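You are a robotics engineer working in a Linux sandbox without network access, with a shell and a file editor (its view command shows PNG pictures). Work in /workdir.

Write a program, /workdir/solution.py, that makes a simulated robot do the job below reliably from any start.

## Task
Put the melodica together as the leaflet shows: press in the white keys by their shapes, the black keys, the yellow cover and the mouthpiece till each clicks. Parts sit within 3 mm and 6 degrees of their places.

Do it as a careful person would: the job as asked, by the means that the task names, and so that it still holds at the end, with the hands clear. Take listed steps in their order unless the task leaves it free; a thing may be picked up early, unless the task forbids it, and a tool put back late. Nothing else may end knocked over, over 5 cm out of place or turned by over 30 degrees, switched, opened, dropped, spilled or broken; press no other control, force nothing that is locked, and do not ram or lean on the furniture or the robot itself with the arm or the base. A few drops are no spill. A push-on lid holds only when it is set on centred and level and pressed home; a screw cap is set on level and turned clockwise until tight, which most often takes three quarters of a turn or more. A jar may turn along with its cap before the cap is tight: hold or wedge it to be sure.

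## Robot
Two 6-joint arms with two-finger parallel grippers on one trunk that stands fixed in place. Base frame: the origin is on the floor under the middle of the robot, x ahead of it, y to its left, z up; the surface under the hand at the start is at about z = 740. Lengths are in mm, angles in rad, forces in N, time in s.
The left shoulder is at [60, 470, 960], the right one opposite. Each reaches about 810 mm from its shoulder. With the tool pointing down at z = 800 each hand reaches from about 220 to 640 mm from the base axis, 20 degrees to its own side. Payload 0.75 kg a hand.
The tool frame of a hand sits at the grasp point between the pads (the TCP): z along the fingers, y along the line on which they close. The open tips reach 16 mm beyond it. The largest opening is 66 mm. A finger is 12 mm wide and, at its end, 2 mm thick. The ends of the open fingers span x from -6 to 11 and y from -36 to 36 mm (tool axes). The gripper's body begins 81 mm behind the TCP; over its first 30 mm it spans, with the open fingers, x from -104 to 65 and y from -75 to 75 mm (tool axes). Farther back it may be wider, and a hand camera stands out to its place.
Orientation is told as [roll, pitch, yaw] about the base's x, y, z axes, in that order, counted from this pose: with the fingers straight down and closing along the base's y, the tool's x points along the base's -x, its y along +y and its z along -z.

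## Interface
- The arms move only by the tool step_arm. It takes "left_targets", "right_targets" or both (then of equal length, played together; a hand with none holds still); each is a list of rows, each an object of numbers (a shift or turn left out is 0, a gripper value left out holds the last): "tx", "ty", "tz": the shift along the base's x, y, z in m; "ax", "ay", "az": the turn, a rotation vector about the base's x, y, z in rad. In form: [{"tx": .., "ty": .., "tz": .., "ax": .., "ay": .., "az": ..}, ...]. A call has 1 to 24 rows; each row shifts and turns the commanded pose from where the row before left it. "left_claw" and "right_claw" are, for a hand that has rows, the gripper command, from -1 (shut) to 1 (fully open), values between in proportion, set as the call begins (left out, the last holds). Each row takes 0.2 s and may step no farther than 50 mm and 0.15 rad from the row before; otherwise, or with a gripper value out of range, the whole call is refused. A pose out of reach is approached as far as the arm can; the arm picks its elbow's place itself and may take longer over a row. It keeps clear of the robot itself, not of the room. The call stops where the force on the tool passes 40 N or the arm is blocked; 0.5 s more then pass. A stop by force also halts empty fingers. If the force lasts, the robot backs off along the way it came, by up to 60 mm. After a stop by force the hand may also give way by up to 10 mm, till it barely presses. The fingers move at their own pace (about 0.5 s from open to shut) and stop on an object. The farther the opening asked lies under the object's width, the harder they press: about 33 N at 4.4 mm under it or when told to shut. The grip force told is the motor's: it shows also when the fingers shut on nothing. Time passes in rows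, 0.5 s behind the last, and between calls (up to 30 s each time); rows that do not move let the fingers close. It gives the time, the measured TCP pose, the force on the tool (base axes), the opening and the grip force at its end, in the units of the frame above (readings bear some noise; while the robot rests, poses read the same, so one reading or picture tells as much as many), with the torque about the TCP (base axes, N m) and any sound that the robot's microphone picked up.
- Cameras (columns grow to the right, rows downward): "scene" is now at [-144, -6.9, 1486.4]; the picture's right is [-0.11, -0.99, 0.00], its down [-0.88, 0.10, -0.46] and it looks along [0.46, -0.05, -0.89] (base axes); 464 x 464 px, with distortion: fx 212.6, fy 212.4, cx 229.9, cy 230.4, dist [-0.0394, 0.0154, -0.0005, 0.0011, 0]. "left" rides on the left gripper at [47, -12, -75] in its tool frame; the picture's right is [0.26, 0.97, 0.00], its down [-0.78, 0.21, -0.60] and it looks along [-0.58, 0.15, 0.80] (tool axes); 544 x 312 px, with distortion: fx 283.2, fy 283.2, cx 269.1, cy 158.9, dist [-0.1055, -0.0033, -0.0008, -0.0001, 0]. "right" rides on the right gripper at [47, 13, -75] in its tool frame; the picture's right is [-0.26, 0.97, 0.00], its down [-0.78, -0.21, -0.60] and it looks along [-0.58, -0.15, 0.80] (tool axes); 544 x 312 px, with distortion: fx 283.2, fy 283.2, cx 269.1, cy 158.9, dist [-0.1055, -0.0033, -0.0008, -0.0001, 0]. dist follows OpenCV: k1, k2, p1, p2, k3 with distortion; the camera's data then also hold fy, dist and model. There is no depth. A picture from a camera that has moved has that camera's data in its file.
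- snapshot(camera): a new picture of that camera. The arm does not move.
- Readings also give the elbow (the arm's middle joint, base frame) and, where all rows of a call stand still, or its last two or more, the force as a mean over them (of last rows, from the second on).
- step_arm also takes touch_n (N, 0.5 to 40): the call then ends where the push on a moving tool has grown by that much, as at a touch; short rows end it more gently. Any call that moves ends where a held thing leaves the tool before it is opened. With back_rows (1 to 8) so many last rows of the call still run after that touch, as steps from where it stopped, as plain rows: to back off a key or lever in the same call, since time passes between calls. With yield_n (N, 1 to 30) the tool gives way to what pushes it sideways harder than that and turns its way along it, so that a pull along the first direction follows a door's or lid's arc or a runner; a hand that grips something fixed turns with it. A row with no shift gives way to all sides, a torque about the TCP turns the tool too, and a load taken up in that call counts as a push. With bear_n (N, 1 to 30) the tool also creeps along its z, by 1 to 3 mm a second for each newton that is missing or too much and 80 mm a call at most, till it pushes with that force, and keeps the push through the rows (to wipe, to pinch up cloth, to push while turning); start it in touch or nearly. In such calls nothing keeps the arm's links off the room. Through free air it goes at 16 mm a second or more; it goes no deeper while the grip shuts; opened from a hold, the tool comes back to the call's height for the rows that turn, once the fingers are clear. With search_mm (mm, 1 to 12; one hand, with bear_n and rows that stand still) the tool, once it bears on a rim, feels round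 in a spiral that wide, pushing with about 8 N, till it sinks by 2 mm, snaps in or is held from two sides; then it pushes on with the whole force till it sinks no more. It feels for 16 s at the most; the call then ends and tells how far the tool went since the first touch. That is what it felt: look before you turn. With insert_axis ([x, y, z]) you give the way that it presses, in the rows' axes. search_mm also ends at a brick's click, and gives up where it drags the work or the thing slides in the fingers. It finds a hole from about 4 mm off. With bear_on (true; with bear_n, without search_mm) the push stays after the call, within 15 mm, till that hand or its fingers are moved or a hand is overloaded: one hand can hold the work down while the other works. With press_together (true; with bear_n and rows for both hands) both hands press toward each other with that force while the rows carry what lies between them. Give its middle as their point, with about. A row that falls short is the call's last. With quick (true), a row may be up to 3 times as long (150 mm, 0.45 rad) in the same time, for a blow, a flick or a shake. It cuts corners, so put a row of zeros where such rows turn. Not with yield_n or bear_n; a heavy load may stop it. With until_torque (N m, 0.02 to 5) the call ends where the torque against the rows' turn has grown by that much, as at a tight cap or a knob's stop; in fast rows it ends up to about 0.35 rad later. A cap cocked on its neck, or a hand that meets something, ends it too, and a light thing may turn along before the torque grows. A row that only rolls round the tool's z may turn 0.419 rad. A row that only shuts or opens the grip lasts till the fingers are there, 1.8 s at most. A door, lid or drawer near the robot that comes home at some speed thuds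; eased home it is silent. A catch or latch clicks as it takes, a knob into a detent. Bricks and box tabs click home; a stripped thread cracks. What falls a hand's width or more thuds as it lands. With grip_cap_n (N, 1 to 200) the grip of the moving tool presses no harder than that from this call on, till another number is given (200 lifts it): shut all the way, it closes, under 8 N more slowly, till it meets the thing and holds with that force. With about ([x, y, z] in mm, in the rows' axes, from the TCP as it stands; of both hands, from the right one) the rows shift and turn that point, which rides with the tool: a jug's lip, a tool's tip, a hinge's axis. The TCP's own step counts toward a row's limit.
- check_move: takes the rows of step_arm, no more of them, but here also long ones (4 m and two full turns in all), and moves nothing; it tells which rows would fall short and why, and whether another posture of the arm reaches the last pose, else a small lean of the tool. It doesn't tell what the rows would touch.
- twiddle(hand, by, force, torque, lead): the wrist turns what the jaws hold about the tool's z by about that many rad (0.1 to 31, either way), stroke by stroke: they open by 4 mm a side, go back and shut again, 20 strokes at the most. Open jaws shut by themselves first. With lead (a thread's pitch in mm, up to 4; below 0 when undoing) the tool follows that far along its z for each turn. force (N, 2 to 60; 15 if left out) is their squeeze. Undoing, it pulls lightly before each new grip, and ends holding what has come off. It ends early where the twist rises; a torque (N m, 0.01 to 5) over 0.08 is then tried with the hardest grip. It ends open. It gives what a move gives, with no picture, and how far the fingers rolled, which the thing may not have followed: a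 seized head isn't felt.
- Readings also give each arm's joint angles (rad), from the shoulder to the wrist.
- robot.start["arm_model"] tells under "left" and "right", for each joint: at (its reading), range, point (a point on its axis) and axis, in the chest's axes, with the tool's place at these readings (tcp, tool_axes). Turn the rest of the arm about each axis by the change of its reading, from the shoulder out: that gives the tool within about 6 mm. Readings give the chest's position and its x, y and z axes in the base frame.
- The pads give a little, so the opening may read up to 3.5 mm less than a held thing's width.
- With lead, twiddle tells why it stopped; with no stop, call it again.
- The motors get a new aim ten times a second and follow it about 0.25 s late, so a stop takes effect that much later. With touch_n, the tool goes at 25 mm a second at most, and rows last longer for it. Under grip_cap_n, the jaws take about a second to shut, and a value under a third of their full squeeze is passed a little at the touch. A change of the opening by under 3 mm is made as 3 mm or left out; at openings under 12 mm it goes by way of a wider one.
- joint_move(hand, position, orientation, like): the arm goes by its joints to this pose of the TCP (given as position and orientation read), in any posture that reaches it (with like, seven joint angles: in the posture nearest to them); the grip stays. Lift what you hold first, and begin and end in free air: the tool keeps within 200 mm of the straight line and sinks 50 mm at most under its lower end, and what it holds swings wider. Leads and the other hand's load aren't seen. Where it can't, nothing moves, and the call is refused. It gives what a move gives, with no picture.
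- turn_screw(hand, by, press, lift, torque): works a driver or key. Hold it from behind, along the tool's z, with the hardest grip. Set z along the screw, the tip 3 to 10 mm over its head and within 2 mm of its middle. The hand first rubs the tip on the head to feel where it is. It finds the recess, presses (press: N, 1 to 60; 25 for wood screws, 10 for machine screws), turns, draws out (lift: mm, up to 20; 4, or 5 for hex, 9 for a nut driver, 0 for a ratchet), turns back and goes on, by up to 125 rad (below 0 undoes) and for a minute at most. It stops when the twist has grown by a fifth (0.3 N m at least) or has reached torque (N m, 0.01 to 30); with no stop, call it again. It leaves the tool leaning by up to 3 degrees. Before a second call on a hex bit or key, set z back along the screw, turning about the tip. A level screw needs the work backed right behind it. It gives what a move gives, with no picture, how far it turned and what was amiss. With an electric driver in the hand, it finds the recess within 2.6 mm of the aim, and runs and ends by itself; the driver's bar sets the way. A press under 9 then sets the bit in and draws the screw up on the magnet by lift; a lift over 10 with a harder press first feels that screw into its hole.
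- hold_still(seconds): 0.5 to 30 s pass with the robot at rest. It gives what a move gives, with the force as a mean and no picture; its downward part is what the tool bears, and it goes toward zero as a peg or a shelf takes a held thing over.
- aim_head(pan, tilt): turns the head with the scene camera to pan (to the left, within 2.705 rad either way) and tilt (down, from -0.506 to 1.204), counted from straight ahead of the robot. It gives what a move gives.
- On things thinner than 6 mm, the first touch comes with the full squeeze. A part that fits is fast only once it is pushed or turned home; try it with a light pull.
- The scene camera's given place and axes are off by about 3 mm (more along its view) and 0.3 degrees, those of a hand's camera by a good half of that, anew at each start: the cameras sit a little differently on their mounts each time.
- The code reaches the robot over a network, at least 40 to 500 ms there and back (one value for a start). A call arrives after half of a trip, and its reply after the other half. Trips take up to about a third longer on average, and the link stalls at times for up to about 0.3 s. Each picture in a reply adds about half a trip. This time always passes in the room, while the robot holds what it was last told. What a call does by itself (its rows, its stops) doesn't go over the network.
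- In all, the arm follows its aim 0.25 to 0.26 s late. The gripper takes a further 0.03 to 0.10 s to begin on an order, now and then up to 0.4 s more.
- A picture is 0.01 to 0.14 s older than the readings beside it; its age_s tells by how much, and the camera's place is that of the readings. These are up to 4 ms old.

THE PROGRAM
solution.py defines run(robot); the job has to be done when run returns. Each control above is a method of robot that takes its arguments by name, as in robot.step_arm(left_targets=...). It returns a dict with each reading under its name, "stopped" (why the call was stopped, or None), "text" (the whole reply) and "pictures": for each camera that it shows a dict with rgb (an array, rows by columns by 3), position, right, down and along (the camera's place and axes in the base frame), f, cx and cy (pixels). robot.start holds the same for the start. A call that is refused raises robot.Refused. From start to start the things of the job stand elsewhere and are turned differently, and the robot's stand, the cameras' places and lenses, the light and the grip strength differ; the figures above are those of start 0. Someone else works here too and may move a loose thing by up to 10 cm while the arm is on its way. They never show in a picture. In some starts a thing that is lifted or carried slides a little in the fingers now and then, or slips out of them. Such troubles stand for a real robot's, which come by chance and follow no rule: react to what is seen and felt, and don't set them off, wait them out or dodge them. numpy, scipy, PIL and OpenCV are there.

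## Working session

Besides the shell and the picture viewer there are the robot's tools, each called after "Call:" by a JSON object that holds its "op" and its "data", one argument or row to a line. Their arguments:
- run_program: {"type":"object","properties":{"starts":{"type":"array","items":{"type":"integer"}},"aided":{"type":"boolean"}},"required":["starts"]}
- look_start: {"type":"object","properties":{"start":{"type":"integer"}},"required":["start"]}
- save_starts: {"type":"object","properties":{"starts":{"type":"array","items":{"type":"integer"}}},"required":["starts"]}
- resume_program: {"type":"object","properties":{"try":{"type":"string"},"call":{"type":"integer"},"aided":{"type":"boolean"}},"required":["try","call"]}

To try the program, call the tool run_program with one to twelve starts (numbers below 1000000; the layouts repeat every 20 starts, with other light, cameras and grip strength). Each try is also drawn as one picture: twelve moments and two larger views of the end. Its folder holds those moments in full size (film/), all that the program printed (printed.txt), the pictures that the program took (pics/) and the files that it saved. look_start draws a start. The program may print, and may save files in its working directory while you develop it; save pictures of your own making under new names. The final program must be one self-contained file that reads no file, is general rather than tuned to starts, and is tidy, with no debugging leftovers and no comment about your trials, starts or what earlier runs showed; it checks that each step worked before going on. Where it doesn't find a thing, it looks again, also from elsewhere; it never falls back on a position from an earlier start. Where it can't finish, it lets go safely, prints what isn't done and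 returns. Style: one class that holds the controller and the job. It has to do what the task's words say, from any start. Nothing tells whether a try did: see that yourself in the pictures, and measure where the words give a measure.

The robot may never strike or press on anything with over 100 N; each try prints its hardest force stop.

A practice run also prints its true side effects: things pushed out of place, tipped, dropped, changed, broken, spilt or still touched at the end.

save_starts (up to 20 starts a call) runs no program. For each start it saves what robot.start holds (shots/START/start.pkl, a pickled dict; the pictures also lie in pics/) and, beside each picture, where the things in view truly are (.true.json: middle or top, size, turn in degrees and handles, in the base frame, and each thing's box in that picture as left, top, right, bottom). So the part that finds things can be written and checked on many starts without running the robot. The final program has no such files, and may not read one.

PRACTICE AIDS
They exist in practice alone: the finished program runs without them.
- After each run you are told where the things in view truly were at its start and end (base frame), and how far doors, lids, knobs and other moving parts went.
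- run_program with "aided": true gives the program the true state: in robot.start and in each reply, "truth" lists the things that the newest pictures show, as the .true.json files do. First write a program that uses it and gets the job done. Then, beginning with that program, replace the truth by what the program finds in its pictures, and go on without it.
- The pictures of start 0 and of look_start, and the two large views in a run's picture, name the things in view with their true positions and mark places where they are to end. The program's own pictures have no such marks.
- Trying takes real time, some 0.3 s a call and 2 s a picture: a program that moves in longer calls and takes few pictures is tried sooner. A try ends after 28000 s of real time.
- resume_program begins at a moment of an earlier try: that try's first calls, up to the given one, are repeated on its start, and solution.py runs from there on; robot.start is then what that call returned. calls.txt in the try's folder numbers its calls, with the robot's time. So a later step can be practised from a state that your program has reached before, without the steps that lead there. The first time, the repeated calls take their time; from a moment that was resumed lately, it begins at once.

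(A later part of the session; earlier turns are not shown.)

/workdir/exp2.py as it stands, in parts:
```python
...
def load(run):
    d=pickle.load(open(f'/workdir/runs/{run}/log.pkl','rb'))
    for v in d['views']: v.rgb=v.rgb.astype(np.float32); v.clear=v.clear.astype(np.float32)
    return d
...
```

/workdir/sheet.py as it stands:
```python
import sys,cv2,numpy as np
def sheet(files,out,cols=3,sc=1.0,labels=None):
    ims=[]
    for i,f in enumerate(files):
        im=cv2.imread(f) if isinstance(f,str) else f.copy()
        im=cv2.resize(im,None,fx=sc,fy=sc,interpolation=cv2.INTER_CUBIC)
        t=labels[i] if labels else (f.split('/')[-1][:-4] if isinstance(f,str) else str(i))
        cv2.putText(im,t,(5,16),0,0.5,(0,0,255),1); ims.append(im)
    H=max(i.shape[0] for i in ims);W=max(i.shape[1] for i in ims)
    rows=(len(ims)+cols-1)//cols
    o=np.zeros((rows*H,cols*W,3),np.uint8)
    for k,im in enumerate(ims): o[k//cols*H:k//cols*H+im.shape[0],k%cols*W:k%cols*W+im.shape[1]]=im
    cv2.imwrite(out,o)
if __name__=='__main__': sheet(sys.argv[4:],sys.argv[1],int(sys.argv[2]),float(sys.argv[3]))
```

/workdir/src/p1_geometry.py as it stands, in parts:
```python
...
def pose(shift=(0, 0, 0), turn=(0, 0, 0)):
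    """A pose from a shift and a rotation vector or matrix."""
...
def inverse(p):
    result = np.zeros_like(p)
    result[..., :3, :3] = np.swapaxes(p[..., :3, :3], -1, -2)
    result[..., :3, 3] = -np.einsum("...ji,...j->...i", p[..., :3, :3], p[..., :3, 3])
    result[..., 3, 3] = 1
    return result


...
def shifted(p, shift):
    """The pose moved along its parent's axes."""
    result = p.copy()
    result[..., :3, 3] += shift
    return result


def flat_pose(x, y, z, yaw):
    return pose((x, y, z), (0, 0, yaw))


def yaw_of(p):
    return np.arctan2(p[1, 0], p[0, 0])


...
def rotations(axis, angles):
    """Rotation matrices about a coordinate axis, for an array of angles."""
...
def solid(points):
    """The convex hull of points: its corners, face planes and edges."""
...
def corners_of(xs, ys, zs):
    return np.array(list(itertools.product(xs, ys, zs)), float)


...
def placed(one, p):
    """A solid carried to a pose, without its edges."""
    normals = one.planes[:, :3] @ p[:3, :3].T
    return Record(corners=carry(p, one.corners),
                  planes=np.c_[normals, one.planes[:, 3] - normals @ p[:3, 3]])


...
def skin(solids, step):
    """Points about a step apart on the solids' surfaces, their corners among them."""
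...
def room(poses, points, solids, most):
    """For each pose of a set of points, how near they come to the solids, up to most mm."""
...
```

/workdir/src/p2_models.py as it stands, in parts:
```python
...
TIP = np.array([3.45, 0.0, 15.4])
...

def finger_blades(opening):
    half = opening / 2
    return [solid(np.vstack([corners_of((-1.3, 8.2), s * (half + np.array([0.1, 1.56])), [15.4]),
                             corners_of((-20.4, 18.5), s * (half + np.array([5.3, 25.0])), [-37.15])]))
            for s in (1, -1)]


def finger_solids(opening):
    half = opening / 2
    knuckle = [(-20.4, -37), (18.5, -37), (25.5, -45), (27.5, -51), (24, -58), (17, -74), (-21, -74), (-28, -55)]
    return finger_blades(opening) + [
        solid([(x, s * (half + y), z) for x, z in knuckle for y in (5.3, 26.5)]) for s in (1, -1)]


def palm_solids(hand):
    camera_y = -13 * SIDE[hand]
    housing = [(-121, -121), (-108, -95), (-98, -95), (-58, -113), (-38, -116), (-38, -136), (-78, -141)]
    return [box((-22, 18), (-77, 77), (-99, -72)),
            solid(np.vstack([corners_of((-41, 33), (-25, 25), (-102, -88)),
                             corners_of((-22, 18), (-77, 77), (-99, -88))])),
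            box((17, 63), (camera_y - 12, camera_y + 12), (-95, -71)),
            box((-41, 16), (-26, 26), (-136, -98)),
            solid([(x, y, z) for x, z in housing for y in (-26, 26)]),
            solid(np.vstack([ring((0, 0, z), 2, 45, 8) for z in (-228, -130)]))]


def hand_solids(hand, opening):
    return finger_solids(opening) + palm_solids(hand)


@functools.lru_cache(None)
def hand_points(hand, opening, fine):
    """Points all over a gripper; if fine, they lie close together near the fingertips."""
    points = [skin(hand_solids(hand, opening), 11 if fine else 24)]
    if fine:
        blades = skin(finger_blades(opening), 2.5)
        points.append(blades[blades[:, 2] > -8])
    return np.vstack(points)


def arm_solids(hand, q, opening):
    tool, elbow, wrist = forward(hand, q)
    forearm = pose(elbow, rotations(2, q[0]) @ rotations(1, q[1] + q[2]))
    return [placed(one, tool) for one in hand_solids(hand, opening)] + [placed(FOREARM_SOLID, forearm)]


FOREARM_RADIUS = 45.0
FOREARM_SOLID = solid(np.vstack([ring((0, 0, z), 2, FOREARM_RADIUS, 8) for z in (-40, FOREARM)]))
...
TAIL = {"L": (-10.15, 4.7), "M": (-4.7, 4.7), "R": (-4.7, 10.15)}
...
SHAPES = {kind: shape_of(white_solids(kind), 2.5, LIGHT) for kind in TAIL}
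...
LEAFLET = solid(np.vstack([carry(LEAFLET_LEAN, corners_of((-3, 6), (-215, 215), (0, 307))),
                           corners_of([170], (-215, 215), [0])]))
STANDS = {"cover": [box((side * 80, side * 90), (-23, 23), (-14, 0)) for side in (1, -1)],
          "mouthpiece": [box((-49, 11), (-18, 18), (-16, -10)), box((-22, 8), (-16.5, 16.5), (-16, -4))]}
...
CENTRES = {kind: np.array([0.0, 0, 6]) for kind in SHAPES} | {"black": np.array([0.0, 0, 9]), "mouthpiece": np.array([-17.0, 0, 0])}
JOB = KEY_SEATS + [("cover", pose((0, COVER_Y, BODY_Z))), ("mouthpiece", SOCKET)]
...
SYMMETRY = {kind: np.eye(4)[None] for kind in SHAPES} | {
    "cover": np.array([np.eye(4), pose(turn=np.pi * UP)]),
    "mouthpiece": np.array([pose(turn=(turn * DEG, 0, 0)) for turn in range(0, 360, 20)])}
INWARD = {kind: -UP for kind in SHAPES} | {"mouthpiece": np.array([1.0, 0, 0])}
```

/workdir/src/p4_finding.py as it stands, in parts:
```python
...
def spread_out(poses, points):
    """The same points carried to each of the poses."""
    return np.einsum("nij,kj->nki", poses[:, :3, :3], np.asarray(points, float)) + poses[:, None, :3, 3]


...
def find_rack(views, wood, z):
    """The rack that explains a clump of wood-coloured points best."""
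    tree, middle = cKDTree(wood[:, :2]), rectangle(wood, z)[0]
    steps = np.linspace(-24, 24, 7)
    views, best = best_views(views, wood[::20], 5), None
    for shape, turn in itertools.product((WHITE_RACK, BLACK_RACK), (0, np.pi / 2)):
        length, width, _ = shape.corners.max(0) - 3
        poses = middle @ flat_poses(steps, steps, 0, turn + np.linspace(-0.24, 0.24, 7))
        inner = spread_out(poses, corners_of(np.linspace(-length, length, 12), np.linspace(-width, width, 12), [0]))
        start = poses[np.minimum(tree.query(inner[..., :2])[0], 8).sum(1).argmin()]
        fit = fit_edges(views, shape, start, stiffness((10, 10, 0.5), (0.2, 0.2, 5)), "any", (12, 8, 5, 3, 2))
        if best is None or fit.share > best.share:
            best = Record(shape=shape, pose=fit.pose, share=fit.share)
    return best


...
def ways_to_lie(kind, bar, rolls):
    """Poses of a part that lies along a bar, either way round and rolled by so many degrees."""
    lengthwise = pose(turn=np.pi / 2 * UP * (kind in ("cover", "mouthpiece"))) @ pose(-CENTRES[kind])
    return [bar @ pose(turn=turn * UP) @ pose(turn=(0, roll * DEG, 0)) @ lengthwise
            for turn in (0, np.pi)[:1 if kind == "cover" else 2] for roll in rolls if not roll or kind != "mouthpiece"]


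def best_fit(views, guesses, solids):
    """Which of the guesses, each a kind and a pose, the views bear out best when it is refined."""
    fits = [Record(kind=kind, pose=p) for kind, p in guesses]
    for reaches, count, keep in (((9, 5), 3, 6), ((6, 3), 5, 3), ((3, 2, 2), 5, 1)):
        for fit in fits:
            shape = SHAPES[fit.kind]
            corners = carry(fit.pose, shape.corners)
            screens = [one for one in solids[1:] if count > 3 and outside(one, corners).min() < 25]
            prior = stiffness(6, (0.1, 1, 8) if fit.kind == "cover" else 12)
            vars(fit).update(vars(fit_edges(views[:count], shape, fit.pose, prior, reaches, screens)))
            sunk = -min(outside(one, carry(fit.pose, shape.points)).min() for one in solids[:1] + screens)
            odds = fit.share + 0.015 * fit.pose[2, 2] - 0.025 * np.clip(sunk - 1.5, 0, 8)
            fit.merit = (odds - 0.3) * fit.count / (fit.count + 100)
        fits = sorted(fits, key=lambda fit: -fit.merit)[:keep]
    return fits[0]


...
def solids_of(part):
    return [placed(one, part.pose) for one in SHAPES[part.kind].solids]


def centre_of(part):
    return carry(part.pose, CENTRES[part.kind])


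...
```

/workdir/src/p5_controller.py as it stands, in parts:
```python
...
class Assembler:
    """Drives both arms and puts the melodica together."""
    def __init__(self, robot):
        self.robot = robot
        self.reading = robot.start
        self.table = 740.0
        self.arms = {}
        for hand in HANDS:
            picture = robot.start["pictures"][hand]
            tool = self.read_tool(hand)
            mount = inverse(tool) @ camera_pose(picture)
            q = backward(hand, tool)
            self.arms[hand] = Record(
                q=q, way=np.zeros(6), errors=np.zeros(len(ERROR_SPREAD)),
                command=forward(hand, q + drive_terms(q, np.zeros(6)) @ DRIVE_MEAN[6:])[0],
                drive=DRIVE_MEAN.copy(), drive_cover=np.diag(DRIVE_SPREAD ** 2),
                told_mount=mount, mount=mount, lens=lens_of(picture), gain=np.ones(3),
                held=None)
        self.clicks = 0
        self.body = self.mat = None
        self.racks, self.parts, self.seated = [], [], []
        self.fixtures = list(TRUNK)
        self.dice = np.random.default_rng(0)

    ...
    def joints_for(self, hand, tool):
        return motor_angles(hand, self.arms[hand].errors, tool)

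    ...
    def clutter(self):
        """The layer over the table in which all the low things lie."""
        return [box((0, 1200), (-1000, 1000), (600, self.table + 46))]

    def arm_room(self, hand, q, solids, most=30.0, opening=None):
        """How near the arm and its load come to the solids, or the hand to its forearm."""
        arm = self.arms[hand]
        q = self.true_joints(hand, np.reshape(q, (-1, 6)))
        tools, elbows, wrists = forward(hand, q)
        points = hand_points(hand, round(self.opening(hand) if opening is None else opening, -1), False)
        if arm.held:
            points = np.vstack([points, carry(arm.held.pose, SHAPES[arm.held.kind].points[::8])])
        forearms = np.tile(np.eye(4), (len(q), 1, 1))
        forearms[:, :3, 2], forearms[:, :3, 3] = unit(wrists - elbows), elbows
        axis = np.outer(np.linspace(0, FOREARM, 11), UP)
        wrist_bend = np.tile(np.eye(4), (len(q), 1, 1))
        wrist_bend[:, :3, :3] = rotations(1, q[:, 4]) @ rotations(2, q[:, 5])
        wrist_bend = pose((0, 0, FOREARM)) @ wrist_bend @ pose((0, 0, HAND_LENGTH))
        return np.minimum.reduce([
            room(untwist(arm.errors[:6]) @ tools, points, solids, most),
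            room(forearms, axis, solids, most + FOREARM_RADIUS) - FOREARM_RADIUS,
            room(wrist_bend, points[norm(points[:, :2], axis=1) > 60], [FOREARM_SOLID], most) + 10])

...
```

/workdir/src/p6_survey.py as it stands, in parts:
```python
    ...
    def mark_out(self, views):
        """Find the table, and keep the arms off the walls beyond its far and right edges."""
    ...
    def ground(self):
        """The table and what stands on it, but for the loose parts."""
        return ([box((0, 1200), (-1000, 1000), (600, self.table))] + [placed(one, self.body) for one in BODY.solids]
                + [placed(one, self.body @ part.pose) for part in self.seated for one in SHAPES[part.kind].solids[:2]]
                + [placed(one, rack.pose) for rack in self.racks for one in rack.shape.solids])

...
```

```bash
cd /workdir && cat dev.py exp3.py solution.py b1.py mock0.py
```

```text
import glob,pickle,json,time,sys
import linecache
_src=''.join(open(f).read() for f in sorted(glob.glob('/workdir/src/p*.py'))); linecache.cache['<all>']=(len(_src),None,_src.splitlines(True),'<all>'); exec(compile(_src,'<all>','exec'))
from sheet import sheet
np.set_printoptions(precision=2,suppress=True,linewidth=200)
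def mkview(pic,p=None):
    return view_of(pic,balance([pic['rgb']]),lens_of(pic),camera_pose(pic) if p is None else p,[])
def draw(view,items,sc=2,crop=None,screens=()):
    im=cv2.resize(view.rgb[:,:,::-1],None,fx=sc,fy=sc,interpolation=cv2.INTER_CUBIC)
    allp=[]
    for k,(shape,p) in enumerate(items):
        e=visible_edges(view,shape,p,screens); allp.append(e.pixels)
        for u in (e.pixels+.5)*sc-.5: cv2.circle(im,tuple(np.round(u*16).astype(int)),16,[(0,0,255),(255,0,255),(255,0,0),(0,255,255)][k%4],-1,cv2.LINE_AA,4)
    if crop:
        u=np.vstack(allp)*sc; c=(u.min(0)+u.max(0))/2 if len(u) else np.array(im.shape[1::-1])/2
        im=cv2.getRectSubPix(im,crop,tuple(map(float,np.round(c))))
    return im
def fit_dims(make,dims,obs,groups,tone,reaches=(8,6,4,3,2,2,2),dsig=3.0,keep=None):
    """obs: list of (view,group,key,screens); groups: list of [pose,prior]; make(dims,key)->shape"""
    names=list(dims); x=np.array([dims[k] for k in names],float); x0=x.copy(); n=len(x); g0=[g[0].copy() for g in groups]
    for reach in reaches:
        cache={};A=[];b=[];w=[]
        for view,g,key in obs:
            if key not in cache:
                s=make(dict(zip(names,x)),key); D=[]
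                for k in range(n):
                    y=x.copy();y[k]+=.002; s2=make(dict(zip(names,y)),key)
                    d,j=cKDTree(s2.points).query(s.points); D.append((s2.points[j]-s.points)/.002*(d<.02)[:,None])
                cache[key]=s,np.array(D),cKDTree(s.points)
            s,D,tr=cache[key]; e=edge_equations(view,s,groups[g][0],reach)
            if not len(e.offset): continue
            j=tr.query(e.edges.points)[1]; r=np.zeros((len(j),n+6*len(groups)))
            r[:,:n]=np.einsum('knc,nc->nk',D[:,j],e.edges.slope); r[:,n+6*g:n+6*g+6]=e.rows
            A.append(r);b.append(e.offset);w.append(e.weight*(keep(e.edges.points) if keep else 1))
        A=np.vstack(A);b=np.concatenate(b);w=np.concatenate(w)
        from scipy.linalg import block_diag
        P=block_diag(np.eye(n)/dsig**2,*[g[1] for g in groups]); dr=np.r_[x-x0,np.concatenate([twist(inverse(a)@g[0]) for a,g in zip(g0,groups)])]
        st=np.zeros(len(P))
        for sc in np.maximum(reach*np.array([.6,.4,.25,.2]),.4):
            t=w/(1+((b-A@st)/sc)**2)**2/max(sc,.6)**2; H=P+A.T@(A*t[:,None]); st=np.linalg.solve(H,A.T@(t*b)-P@dr)
        x+=st[:n]
        for k,g in enumerate(groups): g[0]=g[0]@untwist(st[n+6*k:n+6*k+6])
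    r=(b-A@st)[w>.3]; sd=np.sqrt(np.diag(np.linalg.inv(H)))
    print('n',len(r),'mad',np.median(abs(r)).round(3),' '.join('%s=%.2f(%.2f)'%t for t in zip(names,x,sd)))
    return dict(zip(names,x))
from dev import *
import traceback
U=np.array([1,1,1,57.3,57.3,57.3])
class Spy:
    def __init__(s,r): s.r=r; s.start=r.start; s.Refused=r.Refused; s.f=open('texts.txt','w'); s.n=0; s.things={}
    def __getattr__(s,k):
        def f(**kw):
            o=getattr(s.r,k)(**kw); s.n+=1
            if o.get('truth'):
                s.truth=o['truth']
                for t in o['truth']: s.things[t['name'],tuple(np.round(np.array(t['centre'])/3))]=t
            s.f.write('#%d %s %s\n%s\n'%(s.n,k,{a:(len(b) if 'targets' in a else b) for a,b in kw.items()},o['text'] if k!='snapshot' else '')); s.f.flush(); return o
        return f
def im(v): return v.rgb[:,:,::-1].copy()
import sys; sys.path.insert(0,'/workdir')
from exp3 import *
def run(robot):
    s=Assembler(Spy(robot)); t=time.process_time
    s.survey(); o=s.overview(); a=t(); s.calibrate(); b=t(); t1=s.reading['time_s']
    V=s.sweep('left')+s.sweep('right'); s.park('right')
    print(s.misfit,'t',t1,'cpu %.0f %.0f %.0f'%(a,b,t()),len(V),'table %.1f'%s.table,s.robot.n)
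    pickle.dump(dict(views=V,over=o,things=list(s.robot.things.values()),state={k:v for k,v in vars(s).items() if k not in('robot','reading')},n=s.robot.n),open('scan.pkl','wb'))
from exp3 import *
def report(s,things):
    T=[t for t in things if t['name'].endswith(('key','cover','mouthpiece'))]; out=[]; B=np.array([t['centre'] for t in T])
    C=np.array([carry(p.pose,(SHAPES[p.kind].corners.min(0)+SHAPES[p.kind].corners.max(0))/2) for p in s.parts]); d,i=cKDTree(B).query(C); g=d<11
    R=Rotation.align_vectors(B[i[g]]-B[i[g]].mean(0),C[g]-C[g].mean(0))[0]; C=R.apply(C-C[g].mean(0))+B[i[g]].mean(0); d,i=cKDTree(B).query(C)
    for p,c,e,j in zip(s.parts,C,d,i):
        tilt=np.arccos(p.pose[2,2])/DEG; t=T[j]
        if (e<40 and (e>3.5 or abs(tilt-t['tilt'])>5)) or p.share<.65 or (p.kind=='cover' and tilt>3): out.append('   %s %s sh %.2f n %d d %.1f tilt %.0f/%d'%(p.kind,c.round(),p.share,p.count,e,tilt,t['tilt']))
    out+=['   MISSED %s'%[t['name'],t['centre'],t['tilt']] for j,t in enumerate(T) if j not in i[d<40]]
    return out
for k in sys.argv[1:]:
    d=pickle.load(open(glob.glob(f'runs/*_start{k}/scan.pkl')[-1],'rb')); s=Assembler.__new__(Assembler); vars(s).update(d['state']); t=time.process_time(); s.mat=find_mat([d['over']],740)
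    s.make_out(d['views']); print(k,'cpu %.0f'%(time.process_time()-t),''.join(sorted(p.kind[0] for p in s.parts)),[round(float(r.share),2) for r in s.racks],[t['yaw'] for t in d['things'] if t['name'].endswith('cover')]); print(*report(s,d['things']),sep='\n')
    pickle.dump((s.parts,s.racks),open(f'v/found{k}.pkl','wb'))
from exp3 import *
class Mock:
    Refused=ValueError
    def __init__(s,k):
        s.start=pickle.load(open(f'/workdir/shots/{k}/start.pkl','rb')); s.r=dict(s.start); s.a=Assembler(s); s.cmd={h:s.a.arms[h].command for h in HANDS}
    def step_arm(s,**kw):
        for h in HANDS:
            for r in kw.get(h+'_targets',[]):
                s.cmd[h]=pose(s.cmd[h][:3,3]+1e3*np.array([r['tx'],r['ty'],r['tz']]),pose(turn=(r['ax'],r['ay'],r['az']))[:3,:3]@s.cmd[h][:3,:3])
            s.r[h+'_position']=s.cmd[h][:3,3]; s.r[h+'_orientation']=Rotation.from_matrix(s.cmd[h][:3,:3]@FINGERS_DOWN).as_euler('xyz')
        return dict(s.r,stopped=None)
    def snapshot(s,camera):
        p=dict(s.start['pictures'][camera])
        if camera!='scene':
            c=s.cmd[camera]@s.a.arms[camera].told_mount; p.update(position=c[:3,3],right=c[:3,0],down=c[:3,1],along=c[:3,2])
        return dict(pictures={camera:p})
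s=Assembler(Mock(0)); s.survey()
try: s.calibrate()
except Setback as e: print(e)
print(len(s.sweep('left')),len(s.sweep('right')),time.process_time())
```

```bash
cd /workdir && sed -i 's/(0.2, 0.2, 5)), "any", (12/(0.2, 0.2, 5)), (12/' src/p4_finding.py && (python b1.py 2 5 6 9 10 > v/b1a.txt 2>&1 & python b1.py 11 14 15 17 18 > v/b1b.txt 2>&1; wait; cat v/b1a.txt v/b1b.txt); cat b2.py; ls v | head -50
```

```text
2 cpu 20 LLLMMMMRRRbbbbbbbcm [0.65, 0.83] []

5 cpu 29 LLLLMMMMRRRbbbbbbbbcm [0.59, 0.83] []
   black [574. 434. 749.] sh 0.81 n 458 d 1.2 tilt 106/90
   L [611.  89. 753.] sh 0.58 n 673 d 191.0 tilt 1/90
6 cpu 23 LLLMMMMRRRbbbbbbbcm [0.67, 0.82] []
   black [430. 219. 761.] sh 0.64 n 489 d 2.6 tilt 15/0
9 cpu 23 LLLMMMMRRRbbbbbbbcm [0.67, 0.9] []

10 cpu 17 LLLMMMMRRRbbbbbbbcm [0.65, 0.82] []
   black [592. 492. 747.] sh 0.72 n 512 d 2.2 tilt 84/90
   black [667. 255. 743.] sh 0.72 n 585 d 2.5 tilt 96/90
   black [416. 185. 764.] sh 0.62 n 509 d 1.8 tilt 3/0
   black [366. 299. 748.] sh 0.65 n 483 d 2.3 tilt 79/90
11 cpu 19 LLLMMMMRRRbbbbbbbcm [0.63, 0.85] []

14 cpu 17 LLLMMMMRRRbbbbbbbcm [0.61, 0.84] []
   L [ 301. -468.  757.] sh 0.63 n 408 d 4.1 tilt 7/0
   MISSED ['white melodica key', [313.0, -497.0, 758.0], 0]
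15 cpu 16 LLLMMMMRRRbbbbbbbcm [0.63, 0.76] []

17 cpu 28 LLLMMMMRRRbbbbbbbcm [0.63, 0.86] []

18 cpu 23 LLLMMMMRRRbbbbbbbcmm [0.63, 0.82] []
   mouthpiece [ 335. -263.  742.] sh 0.63 n 53 d 26.9 tilt 4/0
from exp3 import *
ims=[]
for k in sys.argv[1:]:
    d=pickle.load(open(glob.glob(f'runs/*_start{k}/scan.pkl')[-1],'rb')); s=Assembler.__new__(Assembler); vars(s).update(d['state'])
    X,Y=np.meshgrid(np.arange(800,150,-1.5),np.arange(620,-680,-1.5),indexing='ij'); P=np.c_[X.ravel(),Y.ravel(),np.full(X.size,755)]
    acc=np.zeros((len(P),3)); n=np.zeros(len(P))
    for v in d['views']:
        px=pixels_of(v,P); w=(sample(v.clear*(1-grown(silhouette(v,s.fixtures+[placed(o,s.body) for o in BODY.solids]),2)),px)>.99)*(norm(P-v.pose[:3,3],axis=1)<430); acc+=w[:,None]*sample(v.rgb,px); n+=w
    I=(acc/np.maximum(n,1)[:,None]*255).reshape(*X.shape,3); n=n.reshape(X.shape); I[n==0]=(255,0,255); I[n==1]*=(1,.6,1); I=np.ascontiguousarray(I.astype(np.uint8)[:,:,::-1])
    for p in pickle.load(open(f'v/found{k}.pkl','rb'))[0]:
        c=centre_of(p); cv2.putText(I,p.kind[0],(int((620-c[1])/1.5)-4,int((800-c[0])/1.5)+4),0,.45,(0,0,255),1)
    ims.append(I)
sheet(ims,'v/b1.png',2,1,sys.argv[1:])
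a.jpg
a.png
b.jpg
b1.png
b1a.txt
b1b.txt
b1s.png
b2.png
found10.pkl
found11.pkl
found14.pkl
found15.pkl
found17.pkl
found18.pkl
found2.pkl
found5.pkl
found6.pkl
found9.pkl
m0.jpg
m0.png
m12.jpg
m12.png
m16.png
m18.jpg
m4.png
m6.jpg
m8.png
o1
o2
```

```bash
cd /workdir && python b2.py 2 10 14 15
```

```text
(no output)
```

View /workdir/v/b1.png

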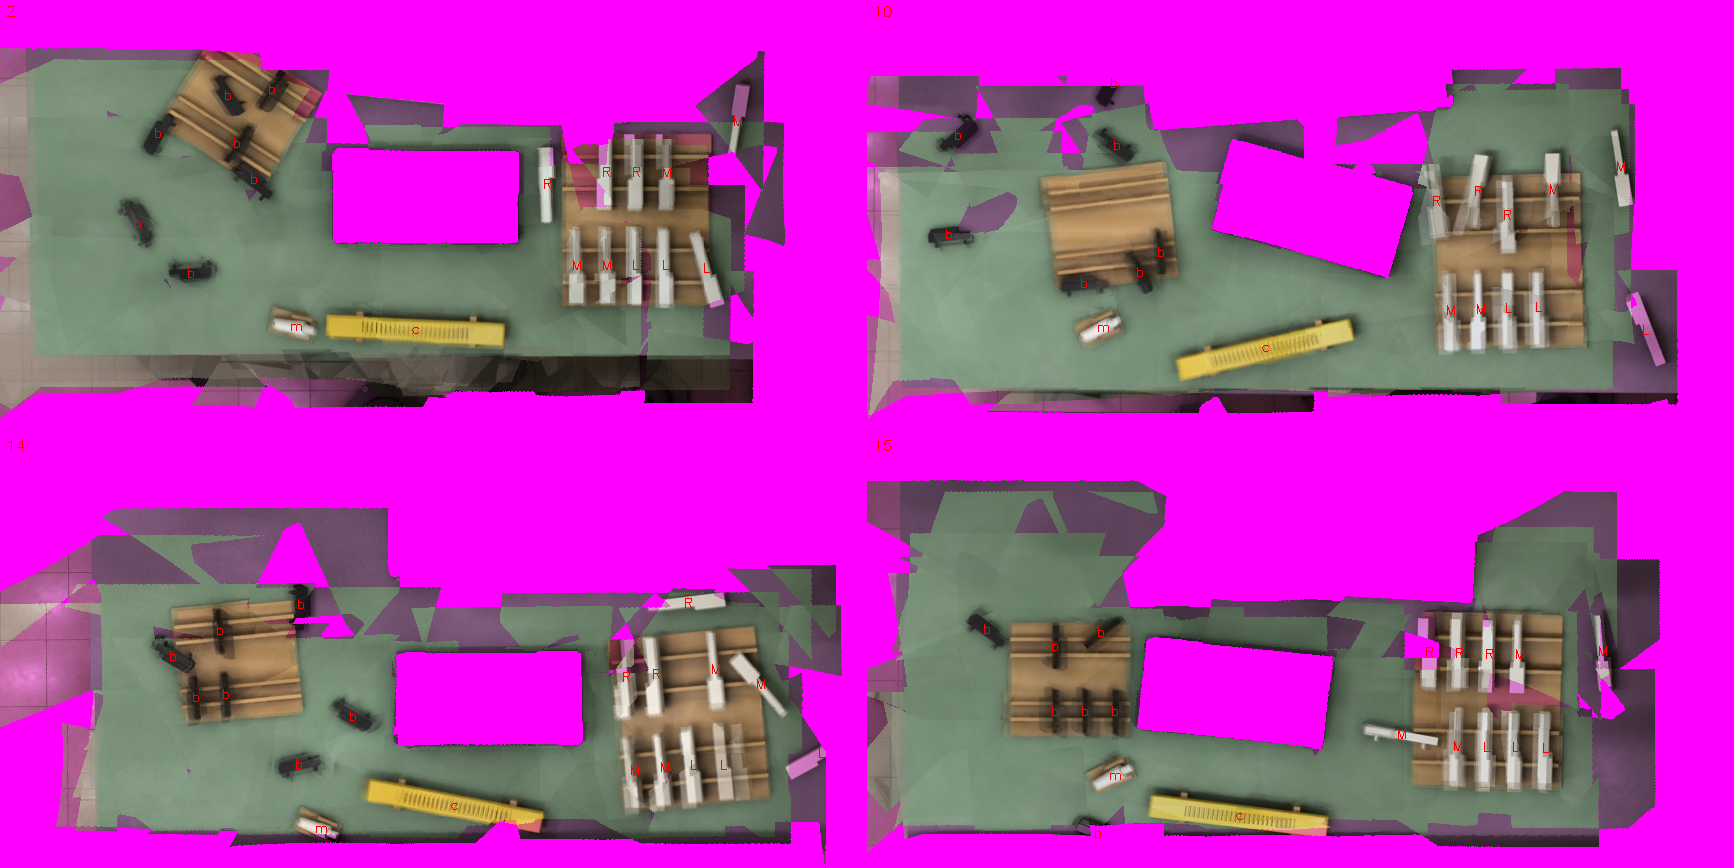

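View /workdir/start0/pics/000_scene.png

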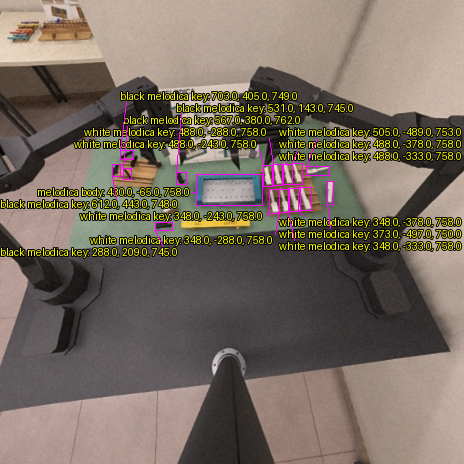

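```bash
cd /workdir && grep -n "def " exp2.py; sed -n '/def force_cmd/,$p' exp2.py | head -70; ls runs/018*; cat runs/018*/solution.py 2>/dev/null | head -60; cat sheet.py
```

```text
4:    def __init__(s,r): s.r=r; s.start=r.start; s.Refused=r.Refused; s.f=open('texts.txt','w'); s.n=0
5:    def __getattr__(s,k):
6:        def f(**kw):
13:    def __init__(s,robot):
15:    def say(s,*a): print('#%d t%.0f'%(s.robot.n,s.reading['time_s']),*a,file=open('trace.txt','a'))
16:    def fixed0(s,leaf=(622,-20,740,.01),wall=-612):
18:    def jm(s,h,T):
20:    def home(s,h): s.jm(h,forward(h,REST[h])[0])
21:    def views(s,h,c,dist,n,elev=-.3,low=None,N=4000,spread=.8):
27:    def calib(s):
44:    def orbit(s,h,tag,c,dist,n,zmin=800,elev=-.3):
53:    def keep(s,v,tag):
55:    def mark(s):
57:    def restore(s,run,n):
59:    def save(s):
61:def resumed(robot,run,n,cls=X):
63:def load(run):
67:def im(v): return np.clip(v.rgb*255,0,255).astype(np.uint8)[:,:,::-1]
68:def G(at,tilt=0,flip=False,axis=0):
72:def snd(s): return [l for l in s.reading['text'].split('\n') if not l.startswith(('left_','right_','time','chest','head'))]
73:def info(s,h): return 'F%s w%.1f g%.0f %s'%(np.array(s.reading[h+'_ft_force']),s.opening(h),s.reading[h+'_finger_force'],snd(s))
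74:def seebody(s,v,screens=()):
78:def pick(s,h,kind,p,g,op=34):
85:def measure(s,h,seat,tag='',both=True):
93:def servo(s,h,seat,off,tol=.5,n=8,e=None):
calls.txt
film
film.png
log.pkl
printed.txt
solution.py
texts.txt
trace.txt
import sys; sys.path.insert(0,'/workdir')
from exp2 import *
K=np.array([50,265,227,78,37,10.4])
def tr(s): return [t['centre'] for t in s.robot.truth if 'body' in t['name'] or t['name'].endswith('mouthpiece')]
def ramp(s,fs,h='left',o='right'):
    ax=s.body[:3,0]; T={k:s.tool(k) for k in HANDS}; C={}
    for k,F in ((h,ax-.05*UP),(o,-ax-.1*UP)):
        q=s.arms[k].q; J=jacobian(k,q)[:3]/1e3
        C[k]=[s.command_for(k,q+J.T@F*f/K,np.zeros(6)) for f in fs]
    lag=[apart(s.read_tool(k),C[k][np.argmax(fs)]) for k in HANDS]
    s.send(s.within_row_limits(C,1)); d={k:np.kron(np.eye(2),s.body[:3,:3].T)@step_between(T[k],s.tool(k)) for k in HANDS}
    s.say(np.array(fs),np.array(lag).ravel(),s.reading['left_ft_force']@s.body[:3,:3],s.reading['right_ft_force']@s.body[:3,:3],[x[:90] for x in snd(s) if 'allow' not in x],d[h][:3],d[o][:3])
def run(robot):
    s=resumed(robot,'017_start0',195); h='left'; o='right'; a=s.arms[h]; seat=SOCKET
    try:
        ramp(s,(2,4,6,8,10,12,14,14,14,10,5,0))
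        ramp(s,(3,6,9,12,15,18,20,20,20,15,10,5,0))
        ramp(s,(4,8,12,16,20,24,26,26,26,20,10,5,0))
        ramp(s,(4,8,12,16,20,24,28,32,32,32,20,10,5,0))
        ramp(s,np.arange(1,25)*1.5)
        ramp(s,(0,0))
        ramp(s,(4,8,12,12,12,12,12,12,12,12,12,12))
        ramp(s,(0,0))
        ramp(s,(8,16,24,30,30,30,20,10,0))
    finally: s.save()
import sys,cv2,numpy as np
def sheet(files,out,cols=3,sc=1.0,labels=None):
    ims=[]
    for i,f in enumerate(files):
        im=cv2.imread(f) if isinstance(f,str) else f.copy()
        im=cv2.resize(im,None,fx=sc,fy=sc,interpolation=cv2.INTER_CUBIC)
        t=labels[i] if labels else (f.split('/')[-1][:-4] if isinstance(f,str) else str(i))
        cv2.putText(im,t,(5,16),0,0.5,(0,0,255),1); ims.append(im)
    H=max(i.shape[0] for i in ims);W=max(i.shape[1] for i in ims)
    rows=(len(ims)+cols-1)//cols
    o=np.zeros((rows*H,cols*W,3),np.uint8)
    for k,im in enumerate(ims): o[k//cols*H:k//cols*H+im.shape[0],k%cols*W:k%cols*W+im.shape[1]]=im
    cv2.imwrite(out,o)
if __name__=='__main__': sheet(sys.argv[4:],sys.argv[1],int(sys.argv[2]),float(sys.argv[3]))
```

```bash
cd /workdir && cut -c1-330 runs/018*/trace.txt | tail -12; grep -v "^left_\|^right_\|^chest\|^head\|^time" runs/018*/texts.txt | head -12 | cut -c1-300; cut -c1-250 runs/012*/trace.txt | tail -22
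```

```text
#196 t219 [ 2  4  6  8 10 12 14 14 14 10  5  0] [68.06  0.14 43.41  0.09] [-1.55 -2.41  0.5 ] [-4.07  5.44 -3.5 ] ['heard: snap'] [ 2.3  -1.07  0.1 ] [-1.07  0.32 -0.08]
#197 t221 [ 3  6  9 12 15 18 20 20 20 15 10  5  0] [94.86  0.19 61.42  0.13] [3.08 3.41 0.6 ] [-0.27  0.98  0.1 ] ['stops so far: 1', 'stopped in row 9 (left hand): the arm was blocked; the commanded pose is now the measured '] [3.81 4.93 0.22] [ 0.69  1.58 -0.83]
#198 t223 [ 4  8 12 16 20 24 26 26 26 20 10  5  0] [124.84   0.24  80.13   0.17] [ 0.69  1.65 -0.1 ] [ 0.01 -0.1  -1.8 ] ['stops so far: 2', 'stopped in row 7 (left hand): the arm was blocked; the commanded pose is now the measured '] [ 1.48  7.64 -0.16] [ 2.    6.57 -0.  ]
#199 t225 [ 4  8 12 16 20 24 28 32 32 32 20 10  5  0] [157.19   0.3  101.04   0.21] [3.31 3.02 0.1 ] [-0.57 -0.54 -1.4 ] ['stops so far: 3', 'stopped in row 7 (left hand): the arm was blocked; the commanded pose is now the measured '] [0.01 7.83 0.45] [-0.02  4.19  0.16]
#200 t228 [ 1.5  3.   4.5  6.   7.5  9.  10.5 12.  13.5 15.  16.5 18.  19.5 21.  22.5 24.  25.5 27.  28.5 30.  31.5 33.  34.5 36. ] [181.35   0.34 115.65   0.24] [1.76 2.22 0.2 ] [ 0.66  0.64 -0.5 ] ['stops so far: 4', 'stopped in row 13 (left hand): the arm was blocked; the commanded pose is now the measured'] [ 1.32  3.11 -0.4
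#201 t229 [0 0] [15.86  0.03  7.46  0.01] [ 2.52  2.87 -0.4 ] [-0.37  0.98 -1.1 ] ['stops so far: 4'] [0. 0. 0.] [-0.01  0.1  -0.  ]
#202 t232 [ 4  8 12 12 12 12 12 12 12 12 12 12] [64.23  0.13 40.02  0.09] [-16.4    0.92   0.7 ] [19.68 -2.11  4.7 ] ['stops so far: 4'] [ 0.72  3.37 -0.13] [0.93 0.87 0.11]
#203 t234 [0 0] [15.96  0.03  7.46  0.01] [-7.44 -8.81  0.4 ] [-2.35  3.65 -2.6 ] ['stops so far: 4'] [-0.72 -0.22  0.09] [-0.53 -0.94 -0.41]
#204 t235 [ 8 16 24 30 30 30 20 10  0] [155.02   0.29  97.4    0.2 ] [-0.33 -1.02 -0.8 ] [-0.23 -1.02 -0.8 ] ['stops so far: 5', 'stopped in row 5 (left hand): the arm was blocked; the commanded pose is now the measured '] [-1.13 10.61 -0.42] [-0.18  3.64  0.14]
#196 step_arm {'left_targets': 12, 'right_targets': 12}
left joints allow a turn about the tool's z of: [2.269, -3.84]
right joints allow a turn about the tool's z of: [0.873, -5.061]
heard: snap
#197 step_arm {'left_targets': 13, 'right_targets': 13}
left joints allow a turn about the tool's z of: [2.269, -3.84]
right joints allow a turn about the tool's z of: [0.873, -5.061]
stops so far: 1
stopped in row 9 (left hand): the arm was blocked; the commanded pose is now the measured one
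#198 step_arm {'left_targets': 13, 'right_targets': 13}
left joints allow a turn about the tool's z of: [2.269, -3.84]
right joints allow a turn about the tool's z of: [0.873, -5.061]cut: 'runs/012*/trace.txt': No such file or directory
```

```bash
cd /workdir && cat > src/p4g_grasps.py <<'EOF'


# ---------------------------------------------------------------- grasps

# Where fingers can hold a part: the axis that they close along, and the block between them.
BLOCKS = {kind: [(0, ((-10.15, 10.15), (-56, -11.1), (0, 12))), (0, (TAIL[kind], (-11.1, 56), (0, 12))),
                 (2, ((-10.15, 10.15), (-33, -11.1), (0, 12))), (2, ((-10.15, 10.15), (-56, -39), (0, 12))),
                 (2, (TAIL[kind], (-11.1, 56), (0, 12)))] for kind in TAIL}
BLOCKS.update(black=[(0, ((-4.6, 4.6), (-31, 16), (0, 21))), (0, ((-4.9, 4.9), (14, 33), (0, 12))),
                     (2, ((-4.6, 4.6), (-19, 16), (0, 21)))],
              cover=[(1, ((-50, 50), (-16, 16), (0, 8)))],
              mouthpiece=[(1, ((-16, 2), (-10, 10), (-5, 5))), (1, ((-46, -18), (-8, 8), (-5, 5)))])
PAD = np.array([(x, 0, z) for z in np.arange(-9.5, 0) for x in np.linspace(-4.5, 4.5, 7)])
STAND_OFF = pose((0, 0, -60))
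HANDOVER_COST = 4.0


def some(holds, index):
    """One or several of a record's holds."""
    return Record(**{name: values[index] for name, values in vars(holds).items()})


def together(groups):
    return Record(**{name: np.concatenate([vars(holds)[name] for holds in groups]) for name in vars(groups[0])})


def charged(holds, cost, **fields):
    """The holds that remain possible with this cost added."""
    return some(Record(**vars(holds) | fields | {"cost": holds.cost + cost}), np.isfinite(cost))


def varied(holds, count):
    """So many cheap holds that differ from each other."""
    marks = spread_out(holds.pose, [TIP, (15, 0, -25)]).reshape(-1, 6)
    likeness, chosen = np.zeros(len(marks)), []
    for _ in range(min(count, len(marks))):
        chosen.append((holds.cost + likeness).argmin())
        likeness += 6 * np.exp(-((marks - marks[chosen[-1]]) ** 2).sum(1) / 15 ** 2)
        likeness[chosen[-1]] = np.inf
    return some(holds, chosen)


def block_grasps(axis, limits, lengthwise):
    """Tool poses that have the fingertips on a block's two faces, and the share of the pad in touch."""
    low, high = np.array(limits, float).T
    stations = [np.linspace(a + 2, b - 2, 7 if b - a > 11 else 4) for a, b in limits]
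    stations[lengthwise] = np.linspace(low[lengthwise] + 7, high[lengthwise] - 7,
                                       min(round((high - low)[lengthwise] / 8) - 1, 7))
    stations[axis] = [(low[axis] + high[axis]) / 2]
    down = FINGERS_DOWN if axis == 1 else np.roll(np.eye(3), axis - 1, 0)
    turns = rotations(axis, np.arange(0, 360, 15) * DEG)[:, None] @ down @ rotations(2, [0, np.pi])
    tips = np.array([pose(tip, turn) for tip in corners_of(*stations) for turn in turns.reshape(-1, 3, 3)])
    pads = spread_out(tips, PAD)
    return tips @ pose(-TIP), ((pads >= low) & (pads <= high)).all(-1).mean(1)


@functools.lru_cache(None)
def grasps_of(kind):
    """The ways to hold a part: tool poses in its frame, with the width held and a cost for a poor hold."""
    groups = []
    for axis, limits in BLOCKS[kind]:
        tools, touch = block_grasps(axis, limits, LENGTHWISE[kind])
        width = np.ptp(limits[axis])
        sound = (touch > 0.32) & ((tools[:, 2, 2] < -0.7) | (kind != "mouthpiece"))
        tools, touch = tools[sound], touch[sound]
        path = corners_of((-1.3, 3.5, 8.2), np.array([1, -1]) * (width / 2 + 3), np.arange(-50, 15, 3))
        points = np.vstack([path, hand_points("left", round(width + 5), True)[0], *hand_points("left", round(width + 12), True)])
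        lever = norm(spread_out(tools, [TIP])[:, 0] - CENTRES[kind], axis=1)
        holds = charged(Record(pose=tools, width=np.full(len(tools), width),
                               cost=14 * np.maximum(0.8 - touch, 0) ** 2 + (lever / 60) ** 2),
                        np.where(room(tools, points, SHAPES[kind].solids, 2) > 1.7, 0, np.inf))
        groups += [Record(**vars(holds) | {"pose": turn @ holds.pose})
                   for turn in SYMMETRY[kind][:None if kind == "mouthpiece" else 1]]
    return together(groups)


def barrier(margin, scale):
    """A cost that rises as a margin is used up, and is infinite beyond it."""
    return np.where(margin > 0, 8 * np.exp(-np.maximum(margin, 0) / scale), np.inf)


def strain(q):
    """The cost of postures with a stretched elbow or with joints near their limits."""
    return barrier(np.minimum(q - JOINT_LOW, JOINT_HIGH - q) - 0.03, [0.1, 0.1, 0.17, 0.1, 0.1, 0.08]).sum(-1)


def crowding(hand, tools, openings, solids, cost, spare=0.0):
    """The costs, raised by how near a gripper at each of the tool poses comes to the solids."""
    cost, openings = cost.copy(), np.round(np.broadcast_to(openings, len(cost)))
    for opening in np.unique(openings):
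        tips, rest = hand_points(hand, opening, True)
        rough = hand_points(hand, opening, False)[1]
        for points, least, scale in ((rough, 4 + 2 * spare, 1e-3), (tips, spare, 1), (rest, 4 + 2 * spare, 3)):
            index = np.flatnonzero(np.isfinite(cost) & (openings == opening))
            cost[index] += barrier(room(tools[index], points, solids, least + 4 * scale + 0.1) - least, scale)
    return cost
EOF
cat > src/p7_planning.py <<'EOF'

    # ------------------------------------------------------------ planning

    def obstacles(self, but=None):
        """All that is on and round the table, as solids."""
        return (self.ground() + self.fixtures + sum(self.stands.values(), [])
                + [one for part in self.parts if part is not but for one in solids_of(part)])

    def stance_costs(self, hand, tools, openings, solids):
        """What it costs a hand to work at each of the tool poses; infinite where it cannot."""
        cost = np.full(len(tools), np.inf)
        index = np.flatnonzero(tools[:, 2, 2] < -0.2)
        cost[index] = strain(self.joints_for(hand, tools[index])) + 0.1 * sum(
            strain(self.joints_for(hand, away)) for away in (tools[index] @ STAND_OFF, shifted(tools[index], 55 * UP)))
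        cost = crowding(hand, tools, openings, solids, cost)
        index = np.flatnonzero(np.isfinite(cost))
        cost[index] += barrier(self.arm_room(hand, self.joints_for(hand, tools[index]), self.fixtures, 20, 20) - 4, 3)
        return cost

    def picks(self, hand, part):
        """The holds by which a hand can take a part where it lies."""
        holds, solids = grasps_of(part.kind), self.obstacles(part)
        wide, narrow = (self.stance_costs(hand, part.pose @ holds.pose, holds.width + more, solids) for more in (12, 6))
        return charged(holds, np.minimum(wide, narrow + 2), opening=holds.width + np.where(wide < narrow + 2, 12, 6))

    def setting_costs(self, hand, kind, seat, holds):
        """For each way round and each hold, what it costs a hand to bring a part into its seat."""
        tools = (SYMMETRY[kind][:, None] @ holds.pose).reshape(-1, 4, 4)
        widths, solids = np.tile(holds.width, len(SYMMETRY[kind])), self.obstacles()
        cost = self.stance_costs(hand, self.body @ shifted(seat, -STARTED * INWARD[kind]) @ tools, widths + 5, solids)
        home = crowding(hand, self.body @ seat @ tools, widths + 2, solids, cost)
        return np.minimum(home, cost + 2).reshape(len(SYMMETRY[kind]), -1)

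    def offers(self, hand):
        """Easy tool poses, with their costs, at which a hand can hold a part out to the other one."""
        arm = self.arms[hand]
        if arm.offers is None:
            tools = np.tile(np.eye(4), (20000, 1, 1))
            tools[:, :3, :3] = Rotation.random(len(tools), self.dice).as_matrix()
            tools[:, :3, 3] = self.dice.uniform((270, -40, self.table + 75), (380, 40, self.table + 170), (len(tools), 3))
            tools = tools[(tools[:, 2, 2] < 0.1) & (tools[:, 1, 2] * SIDE[hand] < 0.3)]
            cost = strain(self.joints_for(hand, tools)) + (tools[:, 2, 3] - self.table - 75) / 60 + (tools[:, 0, 3] - 270) / 150
            tools, cost = tools[cost < 4], cost[cost < 4]
            free = self.arm_room(hand, self.joints_for(hand, tools), self.fixtures + self.clutter()) > 22
            arm.offers = Record(pose=tools[free], cost=cost[free])
        return arm.offers

    def meeting_costs(self, giver, offers, relative):
        """For each offer, the cost of both hands' postures when the taker's tool is so placed to the giver's."""
        tools = offers.pose @ relative
        low = spread_out(tools, OUTLINE)[..., 2].min(1) - self.table
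        return offers.cost + strain(self.joints_for(OTHER[giver], tools)) + barrier(low - 60, 5)

    def passing_costs(self, giver, hold, others, limit):
        """The costs of the other holds, with that of passing a part on to them from this hold added."""
        relatives = inverse(hold.pose) @ others.pose
        solids = hand_solids(giver, round(hold.width + 10)) + finger_blades(round(hold.width))
        cost = others.cost + hold.cost + HANDOVER_COST
        cost[(cost > limit) | (norm(spread_out(relatives, [-95 * UP])[:, 0] + 95 * UP, axis=1) < 90)] = np.inf
        cost = crowding(OTHER[giver], relatives, others.width + 12, solids, cost, 3)
        for back, more in ((0, 0), (25, 12)):
            cost[np.isinf(crowding(OTHER[giver], relatives @ pose(-back * UP), others.width + more, solids, cost, 2))] = np.inf
        for i in np.flatnonzero(np.isfinite(cost)):
            cost[i] += self.meeting_costs(giver, some(self.offers(giver), np.s_[:500]), relatives[i]).min()
        return cost

    def best_chain(self, hand, kind, seat, holds, endings, limit=np.inf):
        """The cheapest row of holds, hand after hand, from one of these to one that sets the part in."""
        best = Record(cost=limit, holds=[])
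        if not len(holds.cost):
            return best
        direct = holds.cost + self.setting_costs(hand, kind, seat, holds).min(0)
        if direct.min() < best.cost:
            best = Record(cost=direct.min(), holds=[some(holds, direct.argmin())])
        chains = [[hold] for hold in each(varied(holds, 24))]
        for giver in (hand, OTHER[hand]):
            for chain in chains:
                cost = self.passing_costs(giver, chain[-1], endings[OTHER[giver]], best.cost)
                if cost.min(initial=np.inf) < best.cost:
                    best = Record(cost=cost.min(), holds=chain + [some(endings[OTHER[giver]], cost.argmin())])
            if giver == hand:
                spare = best.cost - HANDOVER_COST - endings[hand].cost.min(initial=1e3) - 2
                chains = self.relays(giver, kind, chains[:5], min(spare, 100))
        return best

    def relays(self, giver, kind, chains, limit):
        """The chains, carried on by holds in which the other hand only passes the part back."""
        longer = []
        for chain in chains:
            if chain[-1].cost + HANDOVER_COST < limit:
                holds = varied(grasps_of(kind), 250)
                holds = charged(holds, self.passing_costs(giver, chain[-1], holds, limit) - holds.cost)
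                longer += [chain + [hold] for hold in each(varied(holds, 40 // len(chains)))]
        return longer

    def endings(self, kind, seat):
        """For each hand, good holds from which it can set a part into its seat."""
        holds = grasps_of(kind)
        return {hand: varied(charged(holds, self.setting_costs(hand, kind, seat, holds).min(0)), 30 * len(SYMMETRY[kind][:5]))
                for hand in HANDS}

    def choose_pick(self, kind, seat):
        """The part, hand and hold with which a seat is filled most easily."""
        endings, choice, limit = self.endings(kind, seat), None, 100.0
        options = [(part, hand, self.picks(hand, part)) for part in self.parts if part.kind == kind for hand in HANDS]
        for part, hand, holds in sorted(options, key=lambda option: option[2].cost.min(initial=np.inf)):
            holds.cost += 4 * part.failures + 60 * max(0.7 - part.share, 0) + 3 * min(part.failures, 1) * self.dice.random(len(holds.cost))
            chain = self.best_chain(hand, kind, seat, holds, endings, limit)
            if chain.holds:
                choice, limit = (part, hand, chain), chain.cost
        return choice
EOF
python - <<'EOF'
import re
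p='/workdir/src/p2_models.py'; s=open(p).read()
s=s.replace('''def finger_blades(opening):''','''@functools.lru_cache(200)
def finger_blades(opening):''')
s=s.replace('''def finger_solids(opening):''','''@functools.lru_cache(200)
def finger_solids(opening):''')
s=s.replace('''def palm_solids(hand):''','''@functools.lru_cache(None)
def palm_solids(hand):''')
a=s.index('    """Points all over a gripper;'); b=s.index('def arm_solids')
s=s[:a]+'''    """Points all over a gripper's fingertips, and over the rest of it."""
    points = skin(hand_solids(hand, opening), 11 if fine else 24)
    if fine:
        blades = skin(finger_blades(opening), 2.5)
        points = np.vstack([points, blades[blades[:, 2] > -8]])
    return points[points[:, 2] > -20], points[points[:, 2] <= -20]


'''+s[b:]
s=s.replace('''FOREARM_RADIUS = 45.0''','''OUTLINE = solid(np.vstack([one.corners for one in hand_solids("left", 30)])).corners
FOREARM_RADIUS = 45.0''')
s+='''LENGTHWISE = {kind: 1 for kind in SHAPES} | {"cover": 0, "mouthpiece": 0}
# How far from home a part stands when it is lined up, and when it is started so that it stays.
LINED_UP = {kind: 15.0 for kind in SHAPES} | {"cover": 13.0, "mouthpiece": 18.0}
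STARTED = 7.5
'''
open(p,'w').write(s)
p='/workdir/src/p4g_grasps.py'; s=open(p).read()
s=s.replace('''def together(groups):''','''def each(holds):
    return [some(holds, i) for i in range(len(holds.cost))]


def together(groups):''')
open(p,'w').write(s)
p='/workdir/src/p5_controller.py'; s=open(p).read()
s=s.replace('''points = hand_points(hand, round(self.opening(hand) if opening is None else opening, -1), False)''','''points = np.vstack(hand_points(hand, round(self.opening(hand) if opening is None else opening, -1), False))''')
s=s.replace("held=None)","held=None, offers=None)").replace("self.racks, self.parts, self.seated = [], [], []","self.racks, self.parts, self.seated, self.stands = [], [], [], {}")
open(p,'w').write(s)
p='/workdir/src/p4_finding.py'; s=open(p).read()
s=s.replace('''np.pi / 2 * UP * (kind in ("cover", "mouthpiece")))''','''np.pi / 2 * UP * (1 - LENGTHWISE[kind]))''').replace("Record(kind=kind, pose=p) for kind, p in guesses","Record(kind=kind, pose=p, failures=0) for kind, p in guesses")
open(p,'w').write(s)
p='/workdir/src/p6_survey.py'; s=open(p).read()
s=s.replace("(600, self.table))] +","(600, self.table - 1))] +")
open(p,'w').write(s)
EOF
cat >> exp3.py <<'EOF'
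def loadscan(k):
    d=pickle.load(open(sorted(glob.glob(f'/workdir/runs/*_start{k}/scan.pkl'))[-1],'rb')); s=Assembler.__new__(Assembler); vars(s).update(d['state'])
    s.reading=dict(left_width=66,right_width=66); s.stands={}; s.clicks=0
    for a in s.arms.values(): a.offers=None
    s.mark_out([d['over']]); s.fixtures.append(placed(LEAFLET,s.leaflet))
    try: s.parts,s.racks=pickle.load(open(f'/workdir/v/found{k}.pkl','rb'))
    except FileNotFoundError: pass
    for p in s.parts:
        p.failures=0
        if p.kind in STANDS and p.count>100: s.stands[p.kind]=[placed(o,flat_pose(*p.pose[:3,3],yaw_of(p.pose))) for o in STANDS[p.kind]]
    return s,d
EOF
cat > c1.py <<'EOF'
from exp3 import *
for k in sys.argv[1:]:
    s,d=loadscan(k); out=[]; t=time.process_time()
    for kind,seat in JOB:
        c=s.choose_pick(kind,seat)
        if c: out.append('%s:%s%d/%.0f'%(kind[0],c[1][0],len(c[2].holds)-1,c[2].cost)); s.parts=[p for p in s.parts if p is not c[0]]
        else:
            e=s.endings(kind,seat); out.append('%s:NONE(e%s p%s)'%(kind[0],[len(e[h].cost) for h in HANDS],[(*centre_of(p)[:2].round().astype(int).tolist(),[len(s.picks(h,p).cost) for h in HANDS]) for p in s.parts if p.kind==kind]))
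        s.seated.append(Record(kind=kind,pose=seat))
    print(k,'cpu %.0f'%(time.process_time()-t),*out)
EOF
python -c "
from exp3 import *
for k in SHAPES:
    t=time.time(); print(k,len(grasps_of(k).cost),round(time.time()-t,1),end='; ')
"; python c1.py 2
```

```text
L 4743 0.7; M 4170 0.4; R 4743 0.4; black 2074 0.3; cover 642 0.2; mouthpiece 2916 0.1; 2 cpu 17 L:r1/12 M:r1/10 R:r1/9 L:r0/12 M:r0/6 M:r0/6 R:r0/3 L:r0/7 M:r0/6 R:r0/5 b:l0/4 b:l0/4 b:l1/10 b:l1/10 b:l1/10 b:l1/15 b:l1/18 c:r0/7 m:l0/1
```

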